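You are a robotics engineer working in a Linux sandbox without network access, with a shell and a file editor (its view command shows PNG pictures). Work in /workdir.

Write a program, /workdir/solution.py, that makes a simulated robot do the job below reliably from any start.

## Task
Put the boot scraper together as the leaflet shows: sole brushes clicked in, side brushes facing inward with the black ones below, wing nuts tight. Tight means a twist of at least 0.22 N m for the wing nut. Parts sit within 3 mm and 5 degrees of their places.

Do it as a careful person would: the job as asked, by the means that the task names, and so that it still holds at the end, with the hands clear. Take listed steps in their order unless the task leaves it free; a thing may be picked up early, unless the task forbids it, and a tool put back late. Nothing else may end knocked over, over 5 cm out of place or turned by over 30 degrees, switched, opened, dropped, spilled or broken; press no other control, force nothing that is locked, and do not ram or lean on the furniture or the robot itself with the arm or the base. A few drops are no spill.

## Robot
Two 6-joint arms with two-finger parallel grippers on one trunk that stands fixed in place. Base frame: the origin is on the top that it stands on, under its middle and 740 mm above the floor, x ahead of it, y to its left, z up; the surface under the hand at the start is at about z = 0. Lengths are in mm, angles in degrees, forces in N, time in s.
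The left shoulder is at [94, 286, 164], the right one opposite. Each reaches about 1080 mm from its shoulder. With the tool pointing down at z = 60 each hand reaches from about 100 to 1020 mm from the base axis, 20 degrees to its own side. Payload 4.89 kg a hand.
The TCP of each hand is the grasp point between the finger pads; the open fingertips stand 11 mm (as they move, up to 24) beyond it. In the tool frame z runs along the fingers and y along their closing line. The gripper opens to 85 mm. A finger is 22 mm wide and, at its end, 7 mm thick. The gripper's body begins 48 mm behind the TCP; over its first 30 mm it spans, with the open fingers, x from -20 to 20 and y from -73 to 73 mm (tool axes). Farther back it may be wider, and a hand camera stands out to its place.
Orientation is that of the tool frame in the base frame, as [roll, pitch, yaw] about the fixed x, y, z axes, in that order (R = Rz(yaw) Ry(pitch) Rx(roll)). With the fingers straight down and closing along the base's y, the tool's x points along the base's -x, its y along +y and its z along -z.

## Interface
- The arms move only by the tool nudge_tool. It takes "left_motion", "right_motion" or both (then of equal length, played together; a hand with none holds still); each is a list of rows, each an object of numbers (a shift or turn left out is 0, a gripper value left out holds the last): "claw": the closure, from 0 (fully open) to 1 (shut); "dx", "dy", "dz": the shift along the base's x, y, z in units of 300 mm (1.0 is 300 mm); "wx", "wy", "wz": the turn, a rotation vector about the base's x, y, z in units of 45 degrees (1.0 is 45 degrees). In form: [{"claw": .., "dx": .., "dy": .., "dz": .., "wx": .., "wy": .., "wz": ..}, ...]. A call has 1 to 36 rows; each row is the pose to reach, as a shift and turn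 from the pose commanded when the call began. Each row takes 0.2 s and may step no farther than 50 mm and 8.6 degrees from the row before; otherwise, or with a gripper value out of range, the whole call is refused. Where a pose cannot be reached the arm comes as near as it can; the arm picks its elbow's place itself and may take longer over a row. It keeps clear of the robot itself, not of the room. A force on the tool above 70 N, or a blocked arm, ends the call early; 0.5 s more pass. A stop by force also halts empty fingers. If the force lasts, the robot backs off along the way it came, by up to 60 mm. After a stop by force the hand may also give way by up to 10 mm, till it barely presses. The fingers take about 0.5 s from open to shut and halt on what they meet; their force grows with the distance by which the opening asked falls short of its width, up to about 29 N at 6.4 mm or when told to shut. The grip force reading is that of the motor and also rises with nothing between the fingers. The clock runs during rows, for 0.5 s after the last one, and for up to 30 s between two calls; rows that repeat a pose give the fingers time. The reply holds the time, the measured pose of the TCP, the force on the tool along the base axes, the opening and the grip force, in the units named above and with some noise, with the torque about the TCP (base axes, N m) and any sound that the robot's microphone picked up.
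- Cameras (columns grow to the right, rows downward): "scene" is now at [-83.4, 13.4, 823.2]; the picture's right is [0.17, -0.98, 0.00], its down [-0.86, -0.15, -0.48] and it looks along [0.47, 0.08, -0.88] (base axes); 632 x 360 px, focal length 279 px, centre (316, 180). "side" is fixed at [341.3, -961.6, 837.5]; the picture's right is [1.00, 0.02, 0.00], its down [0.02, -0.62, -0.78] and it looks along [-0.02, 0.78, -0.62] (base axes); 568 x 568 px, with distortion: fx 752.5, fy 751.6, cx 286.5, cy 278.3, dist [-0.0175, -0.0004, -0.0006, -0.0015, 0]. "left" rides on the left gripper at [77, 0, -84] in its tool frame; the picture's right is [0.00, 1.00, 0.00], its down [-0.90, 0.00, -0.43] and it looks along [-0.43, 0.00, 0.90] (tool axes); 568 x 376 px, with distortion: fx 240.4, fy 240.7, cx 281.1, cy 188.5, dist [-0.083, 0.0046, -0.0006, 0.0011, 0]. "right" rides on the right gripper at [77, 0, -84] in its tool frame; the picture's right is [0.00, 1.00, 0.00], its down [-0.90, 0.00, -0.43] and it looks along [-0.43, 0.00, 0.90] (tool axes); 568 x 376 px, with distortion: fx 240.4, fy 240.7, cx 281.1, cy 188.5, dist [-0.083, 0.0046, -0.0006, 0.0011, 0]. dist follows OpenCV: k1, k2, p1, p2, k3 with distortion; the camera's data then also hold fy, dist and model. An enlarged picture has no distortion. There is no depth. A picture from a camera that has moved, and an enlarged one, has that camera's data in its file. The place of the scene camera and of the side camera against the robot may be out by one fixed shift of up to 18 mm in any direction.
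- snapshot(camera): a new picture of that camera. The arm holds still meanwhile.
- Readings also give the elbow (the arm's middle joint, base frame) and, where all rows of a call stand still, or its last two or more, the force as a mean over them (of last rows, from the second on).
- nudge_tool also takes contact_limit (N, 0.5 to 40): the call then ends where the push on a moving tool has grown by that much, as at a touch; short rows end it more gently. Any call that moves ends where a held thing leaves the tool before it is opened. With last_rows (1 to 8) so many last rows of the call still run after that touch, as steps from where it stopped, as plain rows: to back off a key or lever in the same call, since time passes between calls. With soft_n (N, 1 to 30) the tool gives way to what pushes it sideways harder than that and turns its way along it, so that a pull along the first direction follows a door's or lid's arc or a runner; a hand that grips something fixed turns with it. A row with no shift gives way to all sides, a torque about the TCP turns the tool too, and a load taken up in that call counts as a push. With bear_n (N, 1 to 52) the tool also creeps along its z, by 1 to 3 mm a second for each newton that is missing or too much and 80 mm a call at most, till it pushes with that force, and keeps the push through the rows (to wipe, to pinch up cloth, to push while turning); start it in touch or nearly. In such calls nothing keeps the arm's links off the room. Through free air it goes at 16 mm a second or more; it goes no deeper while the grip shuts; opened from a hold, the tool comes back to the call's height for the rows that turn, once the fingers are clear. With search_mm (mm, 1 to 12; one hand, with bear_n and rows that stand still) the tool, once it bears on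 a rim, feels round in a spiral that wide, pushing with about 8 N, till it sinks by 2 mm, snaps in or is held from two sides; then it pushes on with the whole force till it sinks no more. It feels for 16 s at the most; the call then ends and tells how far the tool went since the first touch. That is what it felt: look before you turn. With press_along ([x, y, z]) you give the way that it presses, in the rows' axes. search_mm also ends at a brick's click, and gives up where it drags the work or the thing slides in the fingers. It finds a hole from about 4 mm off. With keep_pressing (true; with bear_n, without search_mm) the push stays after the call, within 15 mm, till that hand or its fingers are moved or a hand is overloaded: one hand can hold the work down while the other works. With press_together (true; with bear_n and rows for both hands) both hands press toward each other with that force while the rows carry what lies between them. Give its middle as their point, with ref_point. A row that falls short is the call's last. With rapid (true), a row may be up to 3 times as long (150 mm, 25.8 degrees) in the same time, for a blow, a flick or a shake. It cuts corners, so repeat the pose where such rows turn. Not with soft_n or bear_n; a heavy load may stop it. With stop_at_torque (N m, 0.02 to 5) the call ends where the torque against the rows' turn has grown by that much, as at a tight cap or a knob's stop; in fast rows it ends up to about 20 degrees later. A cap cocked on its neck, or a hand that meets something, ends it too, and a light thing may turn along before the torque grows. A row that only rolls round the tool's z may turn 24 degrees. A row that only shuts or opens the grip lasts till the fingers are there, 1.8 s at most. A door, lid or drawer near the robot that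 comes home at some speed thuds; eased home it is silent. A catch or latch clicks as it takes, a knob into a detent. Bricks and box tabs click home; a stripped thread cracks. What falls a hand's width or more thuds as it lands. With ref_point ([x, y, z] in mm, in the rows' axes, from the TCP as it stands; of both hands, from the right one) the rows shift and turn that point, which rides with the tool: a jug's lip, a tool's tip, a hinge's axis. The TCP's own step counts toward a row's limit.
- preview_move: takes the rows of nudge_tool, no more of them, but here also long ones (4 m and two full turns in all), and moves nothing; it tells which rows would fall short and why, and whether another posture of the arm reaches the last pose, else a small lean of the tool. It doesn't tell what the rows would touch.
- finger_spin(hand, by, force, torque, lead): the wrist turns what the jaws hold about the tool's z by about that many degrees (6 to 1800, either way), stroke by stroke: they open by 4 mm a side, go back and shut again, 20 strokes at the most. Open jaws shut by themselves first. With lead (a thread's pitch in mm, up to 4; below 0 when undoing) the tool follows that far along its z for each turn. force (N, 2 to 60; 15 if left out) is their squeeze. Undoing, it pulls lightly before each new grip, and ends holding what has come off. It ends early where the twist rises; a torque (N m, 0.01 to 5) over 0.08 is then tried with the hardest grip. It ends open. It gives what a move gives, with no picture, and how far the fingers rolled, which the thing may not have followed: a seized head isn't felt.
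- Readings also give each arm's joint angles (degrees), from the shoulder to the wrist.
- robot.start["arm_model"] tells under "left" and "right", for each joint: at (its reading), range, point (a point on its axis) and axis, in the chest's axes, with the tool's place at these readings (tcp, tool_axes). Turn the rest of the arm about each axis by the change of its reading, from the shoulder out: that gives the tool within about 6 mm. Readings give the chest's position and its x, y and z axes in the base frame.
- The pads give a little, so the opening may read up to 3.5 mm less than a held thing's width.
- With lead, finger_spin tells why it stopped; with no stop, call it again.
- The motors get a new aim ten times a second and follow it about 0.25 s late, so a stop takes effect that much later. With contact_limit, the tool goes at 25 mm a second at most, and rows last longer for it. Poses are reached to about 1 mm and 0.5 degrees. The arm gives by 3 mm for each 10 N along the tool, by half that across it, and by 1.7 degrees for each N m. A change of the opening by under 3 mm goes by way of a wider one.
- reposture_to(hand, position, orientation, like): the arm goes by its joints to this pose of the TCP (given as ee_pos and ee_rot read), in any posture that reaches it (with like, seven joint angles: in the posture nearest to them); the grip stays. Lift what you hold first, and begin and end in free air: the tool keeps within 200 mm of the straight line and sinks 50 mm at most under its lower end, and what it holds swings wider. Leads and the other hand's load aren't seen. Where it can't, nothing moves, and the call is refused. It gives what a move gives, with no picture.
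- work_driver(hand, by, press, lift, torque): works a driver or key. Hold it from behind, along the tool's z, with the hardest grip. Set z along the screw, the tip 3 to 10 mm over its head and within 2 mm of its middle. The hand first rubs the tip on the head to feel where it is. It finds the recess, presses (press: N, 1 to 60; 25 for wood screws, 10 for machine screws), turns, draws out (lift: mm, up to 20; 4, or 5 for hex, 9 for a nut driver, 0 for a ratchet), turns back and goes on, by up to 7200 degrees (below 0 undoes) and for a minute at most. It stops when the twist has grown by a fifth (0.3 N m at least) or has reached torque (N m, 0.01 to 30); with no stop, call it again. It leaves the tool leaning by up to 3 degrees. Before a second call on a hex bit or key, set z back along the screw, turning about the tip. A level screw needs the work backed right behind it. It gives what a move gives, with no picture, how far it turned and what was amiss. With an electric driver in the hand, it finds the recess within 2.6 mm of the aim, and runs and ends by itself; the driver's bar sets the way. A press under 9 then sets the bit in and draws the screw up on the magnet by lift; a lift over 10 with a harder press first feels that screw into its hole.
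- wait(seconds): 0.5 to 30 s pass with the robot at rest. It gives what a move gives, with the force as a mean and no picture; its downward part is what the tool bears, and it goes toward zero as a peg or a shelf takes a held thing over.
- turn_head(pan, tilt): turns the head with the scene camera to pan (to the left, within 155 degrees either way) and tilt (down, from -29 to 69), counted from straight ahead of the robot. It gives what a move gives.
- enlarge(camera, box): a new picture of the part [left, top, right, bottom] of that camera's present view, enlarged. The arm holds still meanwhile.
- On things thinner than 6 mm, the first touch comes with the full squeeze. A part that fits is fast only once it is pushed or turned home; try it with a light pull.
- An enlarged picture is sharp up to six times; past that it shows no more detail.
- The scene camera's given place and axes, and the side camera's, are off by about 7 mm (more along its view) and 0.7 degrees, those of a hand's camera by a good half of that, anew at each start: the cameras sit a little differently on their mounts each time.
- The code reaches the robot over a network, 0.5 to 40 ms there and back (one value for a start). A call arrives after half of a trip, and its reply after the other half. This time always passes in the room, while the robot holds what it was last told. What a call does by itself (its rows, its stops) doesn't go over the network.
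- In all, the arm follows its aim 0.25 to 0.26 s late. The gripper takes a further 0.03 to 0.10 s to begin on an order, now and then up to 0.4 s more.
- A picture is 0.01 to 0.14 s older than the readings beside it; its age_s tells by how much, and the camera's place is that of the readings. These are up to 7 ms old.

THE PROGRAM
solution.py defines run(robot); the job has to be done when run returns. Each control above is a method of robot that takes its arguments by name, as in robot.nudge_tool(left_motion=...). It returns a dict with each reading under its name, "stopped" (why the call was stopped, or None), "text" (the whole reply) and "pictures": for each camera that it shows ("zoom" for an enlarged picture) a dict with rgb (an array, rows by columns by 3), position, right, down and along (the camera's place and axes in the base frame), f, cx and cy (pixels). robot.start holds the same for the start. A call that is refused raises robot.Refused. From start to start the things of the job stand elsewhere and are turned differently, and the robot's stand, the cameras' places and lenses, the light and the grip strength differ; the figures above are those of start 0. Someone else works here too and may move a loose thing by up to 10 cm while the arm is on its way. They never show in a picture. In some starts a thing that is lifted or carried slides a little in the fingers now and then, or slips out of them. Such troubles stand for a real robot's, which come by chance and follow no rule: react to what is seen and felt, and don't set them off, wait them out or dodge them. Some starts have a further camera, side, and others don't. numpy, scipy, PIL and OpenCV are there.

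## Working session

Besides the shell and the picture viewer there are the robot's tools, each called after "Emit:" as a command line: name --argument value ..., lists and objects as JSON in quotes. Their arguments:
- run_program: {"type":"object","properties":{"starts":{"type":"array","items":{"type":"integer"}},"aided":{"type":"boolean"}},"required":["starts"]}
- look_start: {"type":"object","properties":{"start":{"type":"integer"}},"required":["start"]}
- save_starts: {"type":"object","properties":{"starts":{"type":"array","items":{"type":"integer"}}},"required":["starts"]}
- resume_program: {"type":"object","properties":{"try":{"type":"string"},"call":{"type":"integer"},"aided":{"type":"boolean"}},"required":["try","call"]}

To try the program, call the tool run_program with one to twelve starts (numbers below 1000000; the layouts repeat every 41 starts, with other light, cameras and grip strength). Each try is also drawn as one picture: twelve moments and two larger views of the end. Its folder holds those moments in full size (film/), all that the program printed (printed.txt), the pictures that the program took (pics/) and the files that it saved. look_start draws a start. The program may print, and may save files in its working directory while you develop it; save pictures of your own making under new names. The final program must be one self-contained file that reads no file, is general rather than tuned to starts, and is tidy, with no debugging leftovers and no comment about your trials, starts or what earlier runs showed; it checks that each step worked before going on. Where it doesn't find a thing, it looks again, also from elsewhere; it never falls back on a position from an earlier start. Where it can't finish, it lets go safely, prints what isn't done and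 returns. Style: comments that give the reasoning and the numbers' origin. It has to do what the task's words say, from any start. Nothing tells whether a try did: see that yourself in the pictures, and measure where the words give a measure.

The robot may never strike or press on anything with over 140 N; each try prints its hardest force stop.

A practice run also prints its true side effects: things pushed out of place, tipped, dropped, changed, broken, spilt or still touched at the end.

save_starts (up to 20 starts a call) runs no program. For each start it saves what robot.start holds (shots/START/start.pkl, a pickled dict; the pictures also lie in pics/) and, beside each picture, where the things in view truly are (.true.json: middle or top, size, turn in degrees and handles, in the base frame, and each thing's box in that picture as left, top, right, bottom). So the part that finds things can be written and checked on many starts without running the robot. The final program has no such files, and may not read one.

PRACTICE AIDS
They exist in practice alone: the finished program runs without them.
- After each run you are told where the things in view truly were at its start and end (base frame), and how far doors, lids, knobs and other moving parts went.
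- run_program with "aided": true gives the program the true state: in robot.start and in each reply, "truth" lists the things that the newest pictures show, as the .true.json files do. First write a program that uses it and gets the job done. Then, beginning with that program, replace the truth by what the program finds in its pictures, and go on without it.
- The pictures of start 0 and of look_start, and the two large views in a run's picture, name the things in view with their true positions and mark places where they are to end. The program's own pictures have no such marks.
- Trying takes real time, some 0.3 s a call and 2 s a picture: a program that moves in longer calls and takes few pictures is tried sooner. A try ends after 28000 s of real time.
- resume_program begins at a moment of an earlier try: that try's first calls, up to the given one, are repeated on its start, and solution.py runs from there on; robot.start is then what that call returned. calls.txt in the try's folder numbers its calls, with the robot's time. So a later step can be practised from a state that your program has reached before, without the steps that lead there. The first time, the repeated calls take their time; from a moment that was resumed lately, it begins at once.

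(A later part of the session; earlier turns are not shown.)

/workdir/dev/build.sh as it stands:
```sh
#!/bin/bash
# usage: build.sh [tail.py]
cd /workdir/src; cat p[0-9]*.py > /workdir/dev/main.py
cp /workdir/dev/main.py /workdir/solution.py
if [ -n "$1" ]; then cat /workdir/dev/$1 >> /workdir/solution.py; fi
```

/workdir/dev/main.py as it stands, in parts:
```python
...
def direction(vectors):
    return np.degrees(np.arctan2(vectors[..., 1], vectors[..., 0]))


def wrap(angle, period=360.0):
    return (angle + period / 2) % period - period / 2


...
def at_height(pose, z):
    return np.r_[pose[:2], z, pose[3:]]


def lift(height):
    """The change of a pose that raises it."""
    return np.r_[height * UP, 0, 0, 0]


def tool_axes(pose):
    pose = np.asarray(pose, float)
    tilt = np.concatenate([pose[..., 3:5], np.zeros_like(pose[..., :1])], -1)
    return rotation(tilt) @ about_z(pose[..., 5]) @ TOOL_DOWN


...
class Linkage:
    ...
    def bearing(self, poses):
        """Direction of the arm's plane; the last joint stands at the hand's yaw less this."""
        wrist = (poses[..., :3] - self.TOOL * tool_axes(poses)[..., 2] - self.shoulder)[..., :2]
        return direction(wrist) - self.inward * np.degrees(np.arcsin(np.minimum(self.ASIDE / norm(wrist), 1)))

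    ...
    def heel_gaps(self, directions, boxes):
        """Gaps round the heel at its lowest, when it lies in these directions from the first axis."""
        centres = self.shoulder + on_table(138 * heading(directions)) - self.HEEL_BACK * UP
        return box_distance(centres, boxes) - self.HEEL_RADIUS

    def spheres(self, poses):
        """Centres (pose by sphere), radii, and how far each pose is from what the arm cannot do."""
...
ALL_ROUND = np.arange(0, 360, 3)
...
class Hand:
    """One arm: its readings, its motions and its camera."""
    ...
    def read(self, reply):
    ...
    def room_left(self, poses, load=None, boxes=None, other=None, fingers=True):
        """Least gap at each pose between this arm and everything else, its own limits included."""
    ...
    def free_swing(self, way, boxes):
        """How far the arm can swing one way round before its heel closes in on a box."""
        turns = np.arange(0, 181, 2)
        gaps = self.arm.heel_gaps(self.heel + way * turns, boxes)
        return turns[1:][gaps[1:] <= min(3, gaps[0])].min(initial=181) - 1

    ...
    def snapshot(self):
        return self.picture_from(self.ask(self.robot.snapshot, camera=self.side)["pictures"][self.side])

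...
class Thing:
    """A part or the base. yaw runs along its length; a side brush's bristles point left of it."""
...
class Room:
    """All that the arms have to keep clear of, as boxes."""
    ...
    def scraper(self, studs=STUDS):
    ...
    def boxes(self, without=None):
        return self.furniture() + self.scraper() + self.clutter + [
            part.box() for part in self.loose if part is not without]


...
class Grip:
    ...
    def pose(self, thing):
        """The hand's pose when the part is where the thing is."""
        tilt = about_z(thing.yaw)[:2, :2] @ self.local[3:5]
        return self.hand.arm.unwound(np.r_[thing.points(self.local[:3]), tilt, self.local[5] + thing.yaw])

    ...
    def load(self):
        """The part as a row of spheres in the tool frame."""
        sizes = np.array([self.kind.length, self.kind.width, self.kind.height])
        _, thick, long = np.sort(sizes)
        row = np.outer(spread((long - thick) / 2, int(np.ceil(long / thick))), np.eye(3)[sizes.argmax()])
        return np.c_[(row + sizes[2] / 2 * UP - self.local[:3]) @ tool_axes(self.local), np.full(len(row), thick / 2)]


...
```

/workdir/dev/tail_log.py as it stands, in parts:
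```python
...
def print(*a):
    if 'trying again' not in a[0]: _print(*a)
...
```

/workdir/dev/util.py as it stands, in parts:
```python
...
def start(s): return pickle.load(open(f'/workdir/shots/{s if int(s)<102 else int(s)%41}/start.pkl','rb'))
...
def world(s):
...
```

```bash
cd /workdir; cat > dev/t73.py <<'EOF'
import sys; sys.path.insert(0,'/workdir/dev')
import numpy as np, pickle, glob
for f in sorted(glob.glob('shots/*/start.pkl'),key=lambda f:int(f.split('/')[1])):
    d=pickle.load(open(f,'rb')); s=int(f.split('/')[1])
    if s in (12,25,258,271,0,1,2) or s>41: print(s,s%41,d['left_ee_pos'],d['left_joint angles'],d['right_ee_pos'],d['right_joint angles'])
EOF
python3 dev/t73.py | head -40; ls shots | wc -l
```

```text
0 0 [418.4, 373.5, 297.6] [-14.4, -21.5, 0.0, 114.4, 92.9, 90.0, -14.4] [557.8, -60.9, 333.7] [23.2, 14.6, 0.0, 75.4, 90.0, 90.0, 23.2]
1 1 [496.3, 558.8, 331.6] [-34.7, -7.3, 0.0, 99.1, 91.7, 90.0, -34.7] [466.5, 88.4, 344.2] [39.5, 20.0, 0.0, 66.6, 86.6, 90.0, 39.5]
2 2 [430.8, 359.2, 349.7] [-11.6, -19.3, 0.0, 105.4, 86.2, 90.0, -11.6] [557.9, -61.0, 328.6] [23.2, 14.6, 0.0, 76.1, 90.7, 90.0, 23.2]
12 12 [352.2, 481.4, 308.2] [-38.5, -31.9, 0.0, 118.2, 86.4, 90.0, -38.5] [388.5, 11.2, 376.7] [38.4, 4.6, 0.0, 80.8, 85.4, 90.0, 38.4]
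25 25 [499.5, 602.2, 284.5] [-38.9, -4.1, 0.0, 103.1, 99.0, 90.0, -38.9] [385.4, 49.7, 299.3] [41.7, 8.9, 0.0, 87.4, 96.3, 90.0, 41.7]
42 1 [375.3, 489.0, 307.5] [-36.9, -27.8, 0.0, 116.4, 88.6, 90.0, -36.9] [466.6, 86.5, 347.6] [39.3, 19.9, 0.0, 66.3, 86.2, 90.0, 39.3]
43 2 [427.3, 363.7, 375.0] [-12.4, -19.5, 0.0, 101.8, 82.3, 90.0, -12.4] [553.9, -89.6, 310.6] [20.7, 11.9, 0.0, 82.1, 94.0, 90.0, 20.7]
44 3 [154.5, 669.2, 282.5] [-99.4, -37.9, 0.0, 124.2, 86.3, 90.0, -99.4] [386.1, 43.8, 316.6] [41.2, 8.1, 0.0, 85.8, 93.9, 90.0, 41.2]
45 4 [268.2, 658.5, 329.5] [-73.9, -28.6, 0.0, 113.6, 85.0, 90.0, -73.9] [560.5, 27.6, 310.9] [30.3, 23.0, 0.0, 67.4, 90.3, 90.0, 30.3]
46 5 [344.0, 491.1, 300.2] [-41.3, -33.0, 0.0, 119.8, 87.0, 90.0, -41.3] [474.1, 21.2, 291.9] [34.0, 13.7, 0.0, 82.6, 96.3, 90.0, 34.0]
47 6 [433.2, 356.5, 325.2] [-11.1, -19.0, 0.0, 108.8, 89.9, 90.0, -11.1] [554.7, -84.6, 292.2] [21.2, 12.6, 0.0, 83.9, 96.5, 90.0, 21.2]
48 7 [454.1, 329.2, 382.8] [-6.4, -14.6, 0.0, 97.3, 82.8, 90.0, -6.4] [472.2, -51.0, 377.1] [27.8, 6.2, 0.0, 79.0, 85.2, 90.0, 27.8]
49 8 [428.2, 362.3, 376.2] [-12.2, -19.3, 0.0, 101.5, 82.2, 90.0, -12.2] [472.6, -44.4, 380.5] [28.4, 6.9, 0.0, 77.7, 84.6, 90.0, 28.4]
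50 9 [354.7, 434.6, 317.1] [-29.8, -32.3, 0.0, 117.1, 84.7, 90.0, -29.8] [387.9, -19.1, 381.5] [35.7, 1.3, 0.0, 83.6, 84.9, 90.0, 35.7]
51 10 [336.4, 334.9, 306.7] [-10.5, -33.5, 0.0, 119.1, 85.6, 90.0, -10.5] [560.0, -35.0, 340.5] [25.3, 17.1, 0.0, 71.1, 88.2, 90.0, 25.3]
52 11 [337.8, 448.2, 343.5] [-34.5, -34.5, 0.0, 114.0, 79.5, 90.0, -34.5] [388.2, -13.1, 368.4] [36.3, 1.9, 0.0, 85.0, 86.8, 90.0, 36.3]
53 12 [267.8, 658.6, 306.6] [-73.9, -28.9, 0.0, 117.1, 88.2, 90.0, -73.9] [561.3, 1.5, 317.5] [28.2, 20.5, 0.0, 69.9, 90.5, 90.0, 28.2]
54 13 [411.2, 381.9, 329.5] [-16.1, -22.8, 0.0, 110.5, 87.7, 90.0, -16.1] [560.4, -26.8, 318.5] [26.0, 17.8, 0.0, 73.3, 91.2, 90.0, 26.0]
55 14 [605.9, 271.1, 322.8] [1.6, 7.9, 0.0, 85.1, 93.0, 90.0, 1.6] [561.4, -228.9, 277.5] [6.4, 4.5, 0.0, 95.5, 100.0, 90.0, 6.4]
56 15 [402.1, 391.2, 381.5] [-18.1, -23.5, 0.0, 103.2, 79.7, 90.0, -18.1] [558.7, -50.0, 292.5] [24.1, 15.8, 0.0, 79.8, 95.7, 89.9, 24.1]
57 16 [464.6, 513.4, 384.1] [-31.8, -13.1, 0.0, 96.0, 82.9, 90.0, -31.8] [386.8, 36.2, 352.1] [40.6, 7.2, 0.0, 81.6, 88.8, 90.0, 40.6]
58 17 [423.0, 368.5, 297.8] [-13.4, -20.7, 0.0, 113.9, 93.2, 90.0, -13.4] [558.5, -54.0, 275.7] [23.8, 15.8, 0.0, 82.3, 98.1, 90.0, 23.8]
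59 18 [437.5, 460.9, 277.6] [-26.9, -18.3, 0.0, 115.4, 97.0, 90.0, -26.9] [386.4, 41.7, 326.3] [41.1, 7.8, 0.0, 84.7, 92.5, 90.0, 41.0]
60 19 [466.1, 312.4, 295.4] [-3.7, -12.5, 0.0, 108.6, 96.1, 90.0, -3.8] [557.6, -62.7, 281.4] [23.1, 14.9, 0.0, 82.6, 97.5, 90.0, 23.0]
66 25 [407.5, 513.3, 381.6] [-36.9, -21.1, 0.0, 101.8, 80.7, 90.0, -36.9] [383.0, 64.9, 297.3] [43.0, 10.5, 0.0, 85.7, 96.2, 90.0, 43.0]
67 26 [206.8, 924.1, 370.8] [-88.6, 2.2, 0.0, 84.2, 86.5, 90.0, -88.6] [472.4, 45.6, 291.8] [36.0, 16.0, 0.0, 79.6, 95.6, 90.0, 36.0]
68 27 [201.1, 740.8, 359.0] [-88.8, -22.9, 0.0, 106.3, 83.3, 90.0, -88.8] [472.9, 38.4, 301.7] [35.4, 15.2, 0.0, 79.3, 94.5, 90.0, 35.4]
82 0 [435.7, 353.2, 357.9] [-10.5, -18.3, 0.0, 103.6, 85.3, 90.0, -10.5] [546.4, -127.2, 325.7] [17.4, 8.1, 0.0, 84.4, 92.5, 90.0, 17.4]
83 1 [446.0, 559.4, 311.9] [-38.9, -14.1, 0.0, 107.3, 93.2, 90.0, -38.9] [467.1, 84.7, 336.5] [39.2, 19.6, 0.0, 68.3, 87.9, 90.0, 39.2]
84 2 [422.8, 368.6, 301.7] [-13.4, -20.7, 0.0, 113.3, 92.6, 90.0, -13.4] [547.7, -121.3, 285.5] [17.9, 9.1, 0.0, 89.1, 98.3, 90.0, 17.9]
85 3 [153.6, 668.1, 341.1] [-99.7, -36.9, 0.0, 115.2, 78.3, 90.0, -99.7] [386.5, 35.7, 343.2] [40.5, 7.1, 0.0, 83.0, 90.1, 90.0, 40.5]
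86 4 [438.5, 493.8, 370.7] [-31.4, -17.5, 0.0, 101.2, 83.7, 90.0, -31.4] [383.5, 59.1, 346.7] [42.6, 9.5, 0.0, 79.6, 89.2, 90.0, 42.6]
87 5 [270.3, 660.7, 327.0] [-73.6, -28.2, 0.0, 113.7, 85.5, 90.0, -73.6] [385.9, 44.9, 304.8] [41.3, 8.3, 0.0, 87.2, 95.6, 90.0, 41.3]
88 6 [407.7, 385.6, 340.3] [-16.9, -23.3, 0.0, 109.2, 85.9, 90.0, -16.9] [552.6, -96.2, 307.6] [20.1, 11.2, 0.0, 83.4, 94.7, 89.9, 20.1]
89 7 [419.0, 373.3, 358.8] [-14.3, -21.2, 0.0, 105.3, 84.1, 90.0, -14.3] [556.7, -69.7, 355.5] [22.5, 13.8, 0.0, 73.2, 87.0, 90.0, 22.5]
90 8 [449.3, 336.1, 305.3] [-7.5, -15.9, 0.0, 109.6, 93.7, 90.0, -7.5] [463.8, -101.8, 370.6] [23.1, 0.7, 0.0, 85.9, 86.6, 90.0, 23.1]
91 9 [352.1, 436.6, 290.4] [-30.5, -33.1, 0.0, 121.3, 88.2, 90.0, -30.5] [386.2, 41.1, 355.8] [41.0, 7.7, 0.0, 80.4, 88.1, 90.0, 41.0]
92 10 [322.9, 348.1, 384.5] [-14.1, -34.2, 0.0, 107.8, 73.6, 90.0, -14.2] [388.2, -2.5, 349.1] [37.2, 2.9, 0.0, 86.7, 89.6, 90.0, 37.2]
93 11 [403.3, 390.1, 317.0] [-17.9, -24.3, 0.0, 113.1, 88.9, 90.0, -17.9] [473.7, 26.9, 279.9] [34.5, 14.4, 0.0, 83.4, 97.8, 90.0, 34.4]
94 12 [148.0, 664.2, 285.3] [-101.3, -39.2, 0.0, 124.2, 85.0, 90.0, -101.3] [386.6, 39.3, 325.9] [40.8, 7.5, 0.0, 85.0, 92.5, 90.0, 40.8]
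75
```

```bash
cd /workdir; python3 dev/t73.py | tail -12; cat > dev/t74.py <<'EOF'
import sys; sys.path.insert(0,'/workdir/dev')
import numpy as np, main as M, util as U, time, pickle
np.set_printoptions(precision=1,suppress=True,linewidth=200)
def setup(s):
    room,H=U.world(s%41)
    class R: pass
    R.start=pickle.load(open(f'/workdir/shots/{s}/start.pkl','rb'))
    L,Rr=M.Hand(R,'left',room),M.Hand(R,'right',room); L.other,Rr.other=Rr,L
    return room,(L,Rr)
if __name__=='__main__':
  for s,est in ((271,(284,477,178)),(258,(300,281,90))):
    room,H=setup(s); L,R=H
    room.studs_known=False; room.loose=[]; room.clutter=[]; fx=room.fixtures; room.fixtures=[]
    room.base=M.Thing(M.BASE,np.array(est[:2],float),est[2])
    print(s,'left',L.pose,'heel',L.heel,'right',R.pose, 'corner',room.corner, L.arm.shoulder, L.room_left(L.pose))
    B=room.boxes()
    print(' swing',L.free_swing(-1,B),L.free_swing(1,B))
    print(' gaps',dict(zip(M.ALL_ROUND[::3].tolist(),L.arm.heel_gaps(M.ALL_ROUND[::3],room.scraper()).round().tolist())))
    print(' berths',L.room_left(L.berths), [M.direction(L.arm.spheres(b)[0][0,M.HEEL]-L.arm.shoulder).round() for b in L.berths])
EOF
python3 dev/t74.py
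```

```text
92 10 [322.9, 348.1, 384.5] [-14.1, -34.2, 0.0, 107.8, 73.6, 90.0, -14.2] [388.2, -2.5, 349.1] [37.2, 2.9, 0.0, 86.7, 89.6, 90.0, 37.2]
93 11 [403.3, 390.1, 317.0] [-17.9, -24.3, 0.0, 113.1, 88.9, 90.0, -17.9] [473.7, 26.9, 279.9] [34.5, 14.4, 0.0, 83.4, 97.8, 90.0, 34.4]
94 12 [148.0, 664.2, 285.3] [-101.3, -39.2, 0.0, 124.2, 85.0, 90.0, -101.3] [386.6, 39.3, 325.9] [40.8, 7.5, 0.0, 85.0, 92.5, 90.0, 40.8]
95 13 [331.0, 340.2, 359.1] [-11.9, -33.5, 0.0, 111.3, 77.8, 90.0, -11.9] [470.0, -67.8, 380.3] [26.3, 4.5, 0.0, 80.4, 85.0, 90.0, 26.3]
96 14 [559.2, 298.0, 308.2] [-1.4, 0.8, 0.0, 94.9, 95.7, 90.0, -1.4] [512.4, -228.3, 316.5] [7.1, -2.4, 0.0, 96.9, 94.4, 90.0, 7.1]
97 15 [418.0, 374.2, 382.4] [-14.5, -20.9, 0.0, 101.6, 80.7, 90.0, -14.5] [558.3, -54.2, 296.2] [23.7, 15.3, 0.0, 79.9, 95.3, 89.9, 23.7]
98 16 [406.0, 527.7, 298.6] [-39.0, -21.4, 0.0, 114.2, 92.8, 90.0, -39.0] [466.1, 88.8, 359.9] [39.5, 20.3, 0.0, 64.0, 84.3, 90.0, 39.5]
99 17 [473.2, 378.9, 312.4] [-13.1, -13.4, 0.0, 106.7, 93.4, 90.0, -13.1] [388.1, -8.5, 358.6] [36.7, 2.3, 0.0, 85.9, 88.3, 90.0, 36.7]
100 18 [309.4, 772.6, 356.7] [-72.8, -11.0, 0.0, 98.4, 87.4, 90.0, -72.8] [384.7, 54.7, 311.1] [42.2, 9.3, 0.0, 85.2, 94.4, 90.0, 42.2]
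101 19 [459.6, 321.6, 288.6] [-5.2, -13.6, 0.0, 110.5, 96.9, 90.0, -5.2] [548.9, -116.9, 310.3] [18.3, 9.3, 0.0, 85.3, 94.6, 90.0, 18.3]
258 12 [140.0, 658.7, 363.6] [-103.6, -38.3, 0.0, 112.3, 74.0, 90.0, -103.6] [385.0, 52.0, 307.8] [41.9, 9.0, 0.0, 85.9, 95.0, 90.0, 41.9]
271 25 [171.3, 685.4, 317.4] [140.5, -88.7, 0.0, 99.0, 10.3, 90.0, 140.5] [385.1, 48.8, 342.6] [41.7, 8.5, 0.0, 81.5, 90.0, 90.0, 41.7]
271 left [171.3 685.4 317.4  -0.   -0.    0. ] heel 11.379274235638553 right [385.1  48.8 342.6   0.    0.    0. ] corner [736. 936.] [ 59.9 420.  164. ] [11.6]
 swing 1 1
 gaps {0: -24.0, 9: -24.0, 18: -24.0, 27: -19.0, 36: -24.0, 45: -19.0, 54: -8.0, 63: 7.0, 72: 25.0, 81: 44.0, 90: 65.0, 99: 86.0, 108: 106.0, 117: 125.0, 126: 143.0, 135: 159.0, 144: 172.0, 153: 183.0, 162: 190.0, 171: 194.0, 180: 195.0, 189: 193.0, 198: 190.0, 207: 185.0, 216: 178.0, 225: 170.0, 234: 161.0, 243: 150.0, 252: 138.0, 261: 125.0, 270: 111.0, 279: 96.0, 288: 80.0, 297: 64.0, 306: 47.0, 315: 30.0, 324: 14.0, 333: -2.0, 342: -16.0, 351: -24.0}
 berths [-20. -20. -20. -20. -20. -20. -20.] [np.float64(-79.0), np.float64(-59.0), np.float64(-39.0), np.float64(-19.0), np.float64(1.0), np.float64(21.0), np.float64(41.0)]
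258 left [140.  658.7 363.6  -0.   -0.    0. ] heel 20.823182882148984 right [385.   52.  307.8  -0.    0.   -0. ] corner [736. 736.] [ 60.1 419.9 164.1] [15.3]
 swing 15 180
 gaps {0: -6.0, 9: 10.0, 18: 29.0, 27: 49.0, 36: 69.0, 45: 89.0, 54: 109.0, 63: 128.0, 72: 146.0, 81: 163.0, 90: 178.0, 99: 192.0, 108: 205.0, 117: 215.0, 126: 224.0, 135: 231.0, 144: 237.0, 153: 241.0, 162: 244.0, 171: 245.0, 180: 244.0, 189: 241.0, 198: 236.0, 207: 228.0, 216: 218.0, 225: 206.0, 234: 193.0, 243: 177.0, 252: 160.0, 261: 143.0, 270: 126.0, 279: 106.0, 288: 86.0, 297: 66.0, 306: 45.0, 315: 25.0, 324: 7.0, 333: -6.0, 342: -12.0, 351: -14.0}
 berths [-20.  -20.  -20.  -20.  -20.  -12.3 -10.2] [np.float64(-79.0), np.float64(-59.0), np.float64(-39.0), np.float64(-19.0), np.float64(1.0), np.float64(21.0), np.float64(41.0)]
```

Emit:
save_starts --starts '[845,886,927,968,1009,1050,846,887,928,969,847,888,929,970,840,881,922,963,838,879]'

```text
shots/845: start.pkl, pics/000_scene.true.json, pics/000_right.true.json, pics/000_left.true.json, pics/000_side.true.json
shots/886: start.pkl, pics/000_scene.true.json, pics/000_right.true.json, pics/000_left.true.json, pics/000_side.true.json
shots/927: start.pkl, pics/000_scene.true.json, pics/000_right.true.json, pics/000_left.true.json, pics/000_side.true.json
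shots/968: start.pkl, pics/000_scene.true.json, pics/000_right.true.json, pics/000_left.true.json, pics/000_side.true.json
shots/1009: start.pkl, pics/000_scene.true.json, pics/000_right.true.json, pics/000_left.true.json, pics/000_side.true.json
shots/1050: start.pkl, pics/000_scene.true.json, pics/000_right.true.json, pics/000_left.true.json, pics/000_side.true.json
shots/846: start.pkl, pics/000_scene.true.json, pics/000_right.true.json, pics/000_left.true.json, pics/000_side.true.json
shots/887: start.pkl, pics/000_scene.true.json, pics/000_right.true.json, pics/000_left.true.json, pics/000_side.true.json
shots/928: start.pkl, pics/000_scene.true.json, pics/000_right.true.json, pics/000_left.true.json, pics/000_side.true.json
shots/969: start.pkl, pics/000_scene.true.json, pics/000_right.true.json, pics/000_left.true.json, pics/000_side.true.json
shots/847: start.pkl, pics/000_scene.true.json, pics/000_right.true.json, pics/000_left.true.json, pics/000_side.true.json
shots/888: start.pkl, pics/000_scene.true.json, pics/000_right.true.json, pics/000_left.true.json, pics/000_side.true.json
shots/929: start.pkl, pics/000_scene.true.json, pics/000_right.true.json, pics/000_left.true.json, pics/000_side.true.json
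shots/970: start.pkl, pics/000_scene.true.json, pics/000_right.true.json, pics/000_left.true.json, pics/000_side.true.json
shots/840: start.pkl, pics/000_scene.true.json, pics/000_right.true.json, pics/000_left.true.json, pics/000_side.true.json
shots/881: start.pkl, pics/000_scene.true.json, pics/000_right.true.json, pics/000_left.true.json, pics/000_side.true.json
shots/922: start.pkl, pics/000_scene.true.json, pics/000_right.true.json, pics/000_left.true.json, pics/000_side.true.json
shots/963: start.pkl, pics/000_scene.true.json, pics/000_right.true.json, pics/000_left.true.json, pics/000_side.true.json
shots/838: start.pkl, pics/000_scene.true.json, pics/000_right.true.json, pics/000_left.true.json, pics/000_side.true.json
shots/879: start.pkl, pics/000_scene.true.json, pics/000_right.true.json, pics/000_left.true.json, pics/000_side.true.json
```

Emit:
save_starts --starts '[920,961,832,873,914,823,864,905,821,862,903,844,885,842,883,848,889,849,890,836]'

```text
shots/920: start.pkl, pics/000_scene.true.json, pics/000_right.true.json, pics/000_left.true.json, pics/000_side.true.json
shots/961: start.pkl, pics/000_scene.true.json, pics/000_right.true.json, pics/000_left.true.json, pics/000_side.true.json
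shots/832: start.pkl, pics/000_scene.true.json, pics/000_right.true.json, pics/000_left.true.json, pics/000_side.true.json
shots/873: start.pkl, pics/000_scene.true.json, pics/000_right.true.json, pics/000_left.true.json, pics/000_side.true.json
shots/914: start.pkl, pics/000_scene.true.json, pics/000_right.true.json, pics/000_left.true.json, pics/000_side.true.json
shots/823: start.pkl, pics/000_scene.true.json, pics/000_right.true.json, pics/000_left.true.json, pics/000_side.true.json
shots/864: start.pkl, pics/000_scene.true.json, pics/000_right.true.json, pics/000_left.true.json, pics/000_side.true.json
shots/905: start.pkl, pics/000_scene.true.json, pics/000_right.true.json, pics/000_left.true.json, pics/000_side.true.json
shots/821: start.pkl, pics/000_scene.true.json, pics/000_right.true.json, pics/000_left.true.json, pics/000_side.true.json
shots/862: start.pkl, pics/000_scene.true.json, pics/000_right.true.json, pics/000_left.true.json, pics/000_side.true.json
shots/903: start.pkl, pics/000_scene.true.json, pics/000_right.true.json, pics/000_left.true.json, pics/000_side.true.json
shots/844: start.pkl, pics/000_scene.true.json, pics/000_right.true.json, pics/000_left.true.json, pics/000_side.true.json
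shots/885: start.pkl, pics/000_scene.true.json, pics/000_right.true.json, pics/000_left.true.json, pics/000_side.true.json
shots/842: start.pkl, pics/000_scene.true.json, pics/000_right.true.json, pics/000_left.true.json, pics/000_side.true.json
shots/883: start.pkl, pics/000_scene.true.json, pics/000_right.true.json, pics/000_left.true.json, pics/000_side.true.json
shots/848: start.pkl, pics/000_scene.true.json, pics/000_right.true.json, pics/000_left.true.json, pics/000_side.true.json
shots/889: start.pkl, pics/000_scene.true.json, pics/000_right.true.json, pics/000_left.true.json, pics/000_side.true.json
shots/849: start.pkl, pics/000_scene.true.json, pics/000_right.true.json, pics/000_left.true.json, pics/000_side.true.json
shots/890: start.pkl, pics/000_scene.true.json, pics/000_right.true.json, pics/000_left.true.json, pics/000_side.true.json
shots/836: start.pkl, pics/000_scene.true.json, pics/000_right.true.json, pics/000_left.true.json, pics/000_side.true.json
```

```bash
cd /workdir; cat > dev/t73.py <<'EOF'
import sys; sys.path.insert(0,'/workdir/dev')
import numpy as np, pickle, glob, main as M
from t74 import setup
rows=[]
for f in sorted(glob.glob('shots/*/start.pkl'),key=lambda f:int(f.split('/')[1])%41):
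    s=int(f.split('/')[1]); room,(L,R)=setup(s); d=L.robot.start
    j=d['left_joint angles']; odd=abs(M.wrap(j[0]+L.arm.bearing(L.pose)))>5 or j[3]<0 or j[5]<0
    jr=d['right_joint angles']; oddr=abs(M.wrap(abs(jr[0])-abs(R.arm.bearing(R.pose))))>5 or jr[3]<0 or jr[5]<0
    true=L.arm.heel_gaps(M.ALL_ROUND,room.scraper()); room.studs_known=False; unk=L.arm.heel_gaps(M.ALL_ROUND,room.scraper())
    ok=(L.room_left(L.berths)>=18)
    if odd or oddr or j[0]<-60: print(s,s%41,'ODD'*int(odd),'ODDR'*int(oddr),d['left_ee_pos'],j,'heel %.0f'%L.heel,'gaps %.0f %.0f'%(true.min(),unk.min()),'at',M.ALL_ROUND[true.argmin()],ok.astype(int))
print(len(glob.glob('shots/*/start.pkl')))
d=pickle.load(open('shots/271/start.pkl','rb')); print(d['arm_model']['left'], d['left_elbow'])
EOF
python3 dev/t73.py
```

```text
3 3   [145.4, 662.2, 308.1] [-102.0, -39.2, 0.0, 120.9, 81.6, 90.0, -102.0] heel 19 gaps 22 -10 at 12 [0 0 0 0 0 1 1]
864 3   [309.5, 771.2, 280.1] [-72.7, -10.6, 0.0, 109.3, 98.7, 90.0, -72.7] heel -15 gaps 22 -10 at 12 [1 1 1 1 0 0 0]
85 3   [153.6, 668.1, 341.1] [-99.7, -36.9, 0.0, 115.2, 78.3, 90.0, -99.7] heel 17 gaps 22 -10 at 12 [0 0 0 0 0 1 1]
44 3   [154.5, 669.2, 282.5] [-99.4, -37.9, 0.0, 124.2, 86.3, 90.0, -99.4] heel 17 gaps 22 -10 at 12 [0 0 0 0 0 1 1]
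45 4   [268.2, 658.5, 329.5] [-73.9, -28.6, 0.0, 113.6, 85.0, 90.0, -73.9] heel -11 gaps 38 4 at 351 [1 1 1 1 1 0 0]
87 5   [270.3, 660.7, 327.0] [-73.6, -28.2, 0.0, 113.7, 85.5, 90.0, -73.6] heel -11 gaps 64 29 at 351 [1 1 1 1 1 0 0]
5 5   [268.2, 658.8, 327.4] [-73.9, -28.6, 0.0, 113.9, 85.2, 90.0, -73.9] heel -11 gaps 64 29 at 351 [1 1 1 1 1 0 0]
832 12   [156.5, 670.6, 285.1] [-98.9, -37.5, 0.0, 123.7, 86.2, 90.0, -98.9] heel 16 gaps 19 -12 at 348 [0 0 0 0 0 0 0]
94 12   [148.0, 664.2, 285.3] [-101.3, -39.2, 0.0, 124.2, 85.0, 90.0, -101.3] heel 19 gaps 19 -12 at 348 [0 0 0 0 0 0 0]
53 12   [267.8, 658.6, 306.6] [-73.9, -28.9, 0.0, 117.1, 88.2, 90.0, -73.9] heel -10 gaps 19 -12 at 348 [1 1 1 1 1 0 0]
873 12   [146.7, 663.4, 317.2] [-101.7, -38.7, 0.0, 119.3, 80.6, 90.0, -101.7] heel 19 gaps 19 -12 at 348 [0 0 0 0 0 0 0]
258 12   [140.0, 658.7, 363.6] [-103.6, -38.3, 0.0, 112.3, 74.0, 90.0, -103.6] heel 21 gaps 19 -12 at 348 [0 0 0 0 0 0 0]
100 18   [309.4, 772.6, 356.7] [-72.8, -11.0, 0.0, 98.4, 87.4, 90.0, -72.8] heel -15 gaps 16 -14 at 18 [0 0 0 1 1 0 0]
18 18   [156.7, 670.7, 315.0] [-98.8, -36.9, 0.0, 119.1, 82.2, 90.0, -98.8] heel 16 gaps 16 -14 at 18 [1 1 1 1 1 0 0]
838 18   [141.5, 659.7, 331.2] [-103.2, -39.3, 0.0, 117.5, 78.2, 90.0, -103.2] heel 20 gaps 16 -14 at 18 [1 1 1 1 1 1 1]
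1050 25 ODD  [164.8, 678.2, 378.0] [140.8, -80.3, 0.0, 91.3, 11.0, 90.0, 140.8] heel 13 gaps -24 -25 at 9 [0 0 0 0 0 0 0]
271 25 ODD  [171.3, 685.4, 317.4] [140.5, -88.7, 0.0, 99.0, 10.3, 90.0, 140.5] heel 11 gaps -24 -24 at 9 [0 0 0 0 0 0 0]
969 26   [208.1, 913.3, 316.9] [-88.4, 0.8, 0.0, 93.5, 94.4, 90.0, -88.4] heel -2 gaps -24 -25 at 48 [1 1 1 1 1 0 0]
26 26   [207.9, 913.3, 357.0] [-88.4, 0.7, 0.0, 87.8, 88.5, 90.0, -88.4] heel -2 gaps -24 -25 at 48 [1 1 1 1 1 1 0]
928 26   [207.8, 917.1, 311.5] [-88.4, 1.4, 0.0, 93.8, 95.2, 90.0, -88.4] heel -2 gaps -24 -25 at 48 [1 1 1 1 1 0 0]
67 26   [206.8, 924.1, 370.8] [-88.6, 2.2, 0.0, 84.2, 86.5, 90.0, -88.6] heel -2 gaps -24 -25 at 48 [1 1 1 1 1 0 0]
887 26   [207.8, 912.9, 303.4] [-88.4, 1.0, 0.0, 95.4, 96.4, 90.0, -88.4] heel -2 gaps -24 -24 at 48 [1 1 1 1 1 0 0]
846 26   [207.8, 914.2, 306.9] [-88.4, 1.1, 0.0, 94.7, 95.8, 90.0, -88.4] heel -2 gaps -24 -24 at 48 [1 1 1 1 1 0 0]
847 27   [309.6, 771.2, 331.6] [-72.7, -11.2, 0.0, 102.2, 91.1, 90.0, -72.7] heel -15 gaps 6 -20 at 18 [0 0 0 1 0 0 0]
68 27   [201.1, 740.8, 359.0] [-88.8, -22.9, 0.0, 106.3, 83.3, 90.0, -88.8] heel 3 gaps 7 -19 at 18 [0 0 0 1 1 0 0]
888 27   [200.4, 738.6, 329.7] [-88.9, -23.6, 0.0, 110.9, 87.3, 90.0, -88.9] heel 3 gaps 7 -20 at 18 [0 0 0 1 1 0 0]
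115
{'at': [140.53, -88.7, 0.0, 99.02, 10.33, 90.0, 140.53], 'range': [[-170.0, 170.0], [-95.0, 112.0], [0.0, 0.0], [2.0, 164.0], [-66.0, 273.0], [-170.0, 170.0], [-175.0, 175.0]], 'point': [[60.0, 420.0, 0.0], [-27.7, 526.5, 0.0], [-27.7, 526.5, 0.0], [383.6, 695.5, 9.7], [329.4, 650.8, 395.3], [248.6, 748.9, 395.3], [171.4, 685.3, 295.3]], 'axis': [[0.0, 0.0, -1.0], [0.6356, -0.772, 0.0], [0.0, 0.0, 0.0], [0.6356, -0.772, 0.0], [-0.6356, 0.772, 0.0], [-0.772, -0.6356, 0.0002], [0.0002, 0.0001, 1.0]], 'slides': [False, False, False, False, False, False, False], 'tcp': [171.4, 685.3, 153.3], 'tool_axes': [[-1.0, 0.0, 0.0002], [0.0, 1.0, -0.0001], [-0.0002, -0.0001, -1.0]]} [383.4, 694.7, 174.3]
```

```bash
cd /workdir; cat > dev/tail_rep.py <<'EOF'
np.set_printoptions(precision=1,suppress=True,linewidth=200)
def run(robot):
    room = Room()
    hands = left, right = Hand(robot, "left", room), Hand(robot, "right", room)
    left.other, right.other = right, left
    h=left
    def attempt(pose):
        b=h.arm.inward*h.arm.bearing(pose)
        try:
            r=robot.reposture_to(hand=h.side,position=pose[:3].tolist(),orientation=Rotation.from_matrix(tool_axes(pose)).as_euler('xyz',degrees=True).tolist(),like=[float(b),-20,0,100,90,90,0])
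        except robot.Refused as e:
            print(pose,'refused',e); return False
        print(pose,r['text'][:900]); h.read(r); h.aim=h.pose; return True
    for p in list(h.berths[:3])+[at_height(h.berths[0],400),h.pose+lift(250)]:
        if attempt(p): break
    robot.snapshot(camera='side') if 'side' in robot.start['pictures'] else None
EOF
dev/build.sh tail_rep.py
```

```text
(no output)
```

Emit:
run_program --starts '[271,1050]' --aided true

```text
start 271: the program ran to its end; ended at 4 s after 2 calls; force stops 0; side effects: none; picture: runs/040_start271/film.png
truly, at the start (base frame, mm): scraper base middle [286.0, 471.0, 50.0], turned -2.0 degrees; scraper bar middle [460.0, 400.0, 21.0], turned 75.0 degrees; stiff side brush middle [286.0, 635.0, 13.0], turned -103.0 degrees; soft side brush middle [395.0, 745.0, 13.0], turned -90.0 degrees; stiff side brush middle [296.0, 223.0, 13.0], turned 92.0 degrees; soft side brush middle [211.0, 307.0, 13.0], turned 96.0 degrees; spacer sleeve middle [259.0, 812.0, 14.0], turned 161.0 degrees; spacer sleeve middle [399.0, 654.0, 14.0], turned 71.0 degrees; spacer sleeve middle [401.0, 45.0, 14.0], turned -166.0 degrees; spacer sleeve middle [429.0, 98.0, 14.0], turned -39.0 degrees; sole brush middle [144.0, 817.0, 18.0], turned -10.0 degrees; sole brush middle [194.0, 122.0, 18.0], turned -90.0 degrees; wing nut middle [421.0, 889.0, 10.0], turned -68.0 degrees; wing nut middle [524.0, 772.0, 10.0], turned 68.0 degrees; wing nut middle [435.0, 254.0, 10.0], turned -151.0 degrees; wing nut middle [541.0, 184.0, 10.0], turned 52.0 degrees
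truly, at the end (base frame, mm): scraper base middle [286.0, 471.0, 50.0], turned -2.0 degrees; scraper bar middle [460.0, 400.0, 21.0], turned 75.0 degrees; stiff side brush middle [286.0, 635.0, 13.0], turned -103.0 degrees; soft side brush middle [395.0, 745.0, 13.0], turned -90.0 degrees; stiff side brush middle [296.0, 223.0, 13.0], turned 92.0 degrees; soft side brush middle [211.0, 307.0, 13.0], turned 96.0 degrees; spacer sleeve middle [259.0, 812.0, 14.0], turned 161.0 degrees; spacer sleeve middle [399.0, 654.0, 14.0], turned 71.0 degrees; spacer sleeve middle [401.0, 45.0, 14.0], turned -166.0 degrees; spacer sleeve middle [429.0, 98.0, 14.0], turned -39.0 degrees; sole brush middle [144.0, 817.0, 18.0], turned -10.0 degrees; sole brush middle [194.0, 122.0, 18.0], turned -90.0 degrees; wing nut middle [421.0, 889.0, 10.0], turned -68.0 degrees; wing nut middle [524.0, 772.0, 10.0], turned 68.0 degrees; wing nut middle [435.0, 254.0, 10.0], turned -151.0 degrees; wing nut middle [541.0, 184.0, 10.0], turned 52.0 degrees
[310.2 318.9 620.    0.    0.    0. ] time_s: 4.3
left_ee_pos: [310.4, 319.2, 620.0]
left_ee_rot: [-179.9, 0.0, 179.8]
left_wrist_force: [0.2, 1.0, 0.1]
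left_moment: [0.01, 0.01, 0.0]
left_gripper_width: 85.3
left_gripper_force: 0.1
left_joint angles: [-7.9, -17.4, 0.0, 59.2, 41.8, 89.9, -8.1]
left_elbow: [-66.0, 397.8, 571.1]
right_ee_pos: [385.0, 49.2, 342.4]
right_ee_rot: [180.0, 0.0, -180.0]
right_wrist_force: [-0.3, -0.6, 0.7]
right_moment: [0.0, -0.02, -0.01]
right_gripper_width: 85.4
right_gripper_force: 0.0
right_joint angles: [41.7, 8.5, 0.0, 81.5, 90.0, 90.0, 41.7]
right_elbow: [100.9, -371.1, 583.4]
chest position: [-0.1, 0.0, 164.0]
chest axes: [[1.0, 0.0, 0.0], [0.0, 1.0, 0.0], [0.0, 0.0, 1.0]]

start 1050: the program ran to its end; ended at 4 s after 2 calls; force stops 0; side effects: none; picture: runs/040_start1050/film.png
truly, at the start (base frame, mm): scraper base middle [286.0, 471.0, 50.0], turned -2.0 degrees; scraper bar middle [460.0, 400.0, 21.0], turned 75.0 degrees; stiff side brush middle [286.0, 635.0, 13.0], turned -103.0 degrees; soft side brush middle [395.0, 745.0, 13.0], turned -90.0 degrees; stiff side brush middle [296.0, 223.0, 13.0], turned 92.0 degrees; soft side brush middle [211.0, 307.0, 13.0], turned 96.0 degrees; spacer sleeve middle [259.0, 812.0, 14.0], turned 161.0 degrees; spacer sleeve middle [399.0, 654.0, 14.0], turned 71.0 degrees; spacer sleeve middle [401.0, 45.0, 14.0], turned -166.0 degrees; spacer sleeve middle [429.0, 98.0, 14.0], turned -39.0 degrees; sole brush middle [144.0, 817.0, 18.0], turned -10.0 degrees; sole brush middle [194.0, 122.0, 18.0], turned -90.0 degrees; wing nut middle [421.0, 889.0, 10.0], turned -68.0 degrees; wing nut middle [524.0, 772.0, 10.0], turned 68.0 degrees; wing nut middle [435.0, 254.0, 10.0], turned -151.0 degrees; wing nut middle [541.0, 184.0, 10.0], turned 52.0 degrees
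truly, at the end (base frame, mm): scraper base middle [286.0, 471.0, 50.0], turned -2.0 degrees; scraper bar middle [460.0, 400.0, 21.0], turned 75.0 degrees; stiff side brush middle [286.0, 635.0, 13.0], turned -103.0 degrees; soft side brush middle [395.0, 745.0, 13.0], turned -90.0 degrees; stiff side brush middle [296.0, 223.0, 13.0], turned 92.0 degrees; soft side brush middle [211.0, 307.0, 13.0], turned 96.0 degrees; spacer sleeve middle [259.0, 812.0, 14.0], turned 161.0 degrees; spacer sleeve middle [399.0, 654.0, 14.0], turned 71.0 degrees; spacer sleeve middle [401.0, 45.0, 14.0], turned -166.0 degrees; spacer sleeve middle [429.0, 98.0, 14.0], turned -39.0 degrees; sole brush middle [144.0, 817.0, 18.0], turned -10.0 degrees; sole brush middle [194.0, 122.0, 18.0], turned -90.0 degrees; wing nut middle [421.0, 889.0, 10.0], turned -68.0 degrees; wing nut middle [524.0, 772.0, 10.0], turned 68.0 degrees; wing nut middle [435.0, 254.0, 10.0], turned -151.0 degrees; wing nut middle [541.0, 184.0, 10.0], turned 52.0 degrees
[310.2 318.8 620.    0.    0.    0. ] time_s: 4.3
left_ee_pos: [310.1, 319.0, 619.6]
left_ee_rot: [180.0, 0.0, -179.8]
left_wrist_force: [0.7, -0.2, -0.3]
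left_moment: [-0.01, -0.01, -0.01]
left_gripper_width: 85.3
left_gripper_force: 0.0
left_joint angles: [-7.8, -17.4, 0.0, 59.2, 41.8, 90.0, -7.6]
left_elbow: [-66.8, 398.6, 568.7]
right_ee_pos: [560.7, 28.3, 314.9]
right_ee_rot: [180.0, 0.0, 180.0]
right_wrist_force: [0.4, 0.4, 1.0]
right_moment: [0.01, 0.01, 0.02]
right_gripper_width: 85.3
right_gripper_force: 0.1
right_joint angles: [30.3, 23.0, 0.0, 66.7, 89.7, 90.0, 30.3]
right_elbow: [199.8, -333.3, 555.2]
chest position: [-0.1, -0.1, 163.9]
chest axes: [[1.0, -0.0001, 0.0], [0.0001, 1.0, 0.0], [0.0, 0.0, 1.0]]
```

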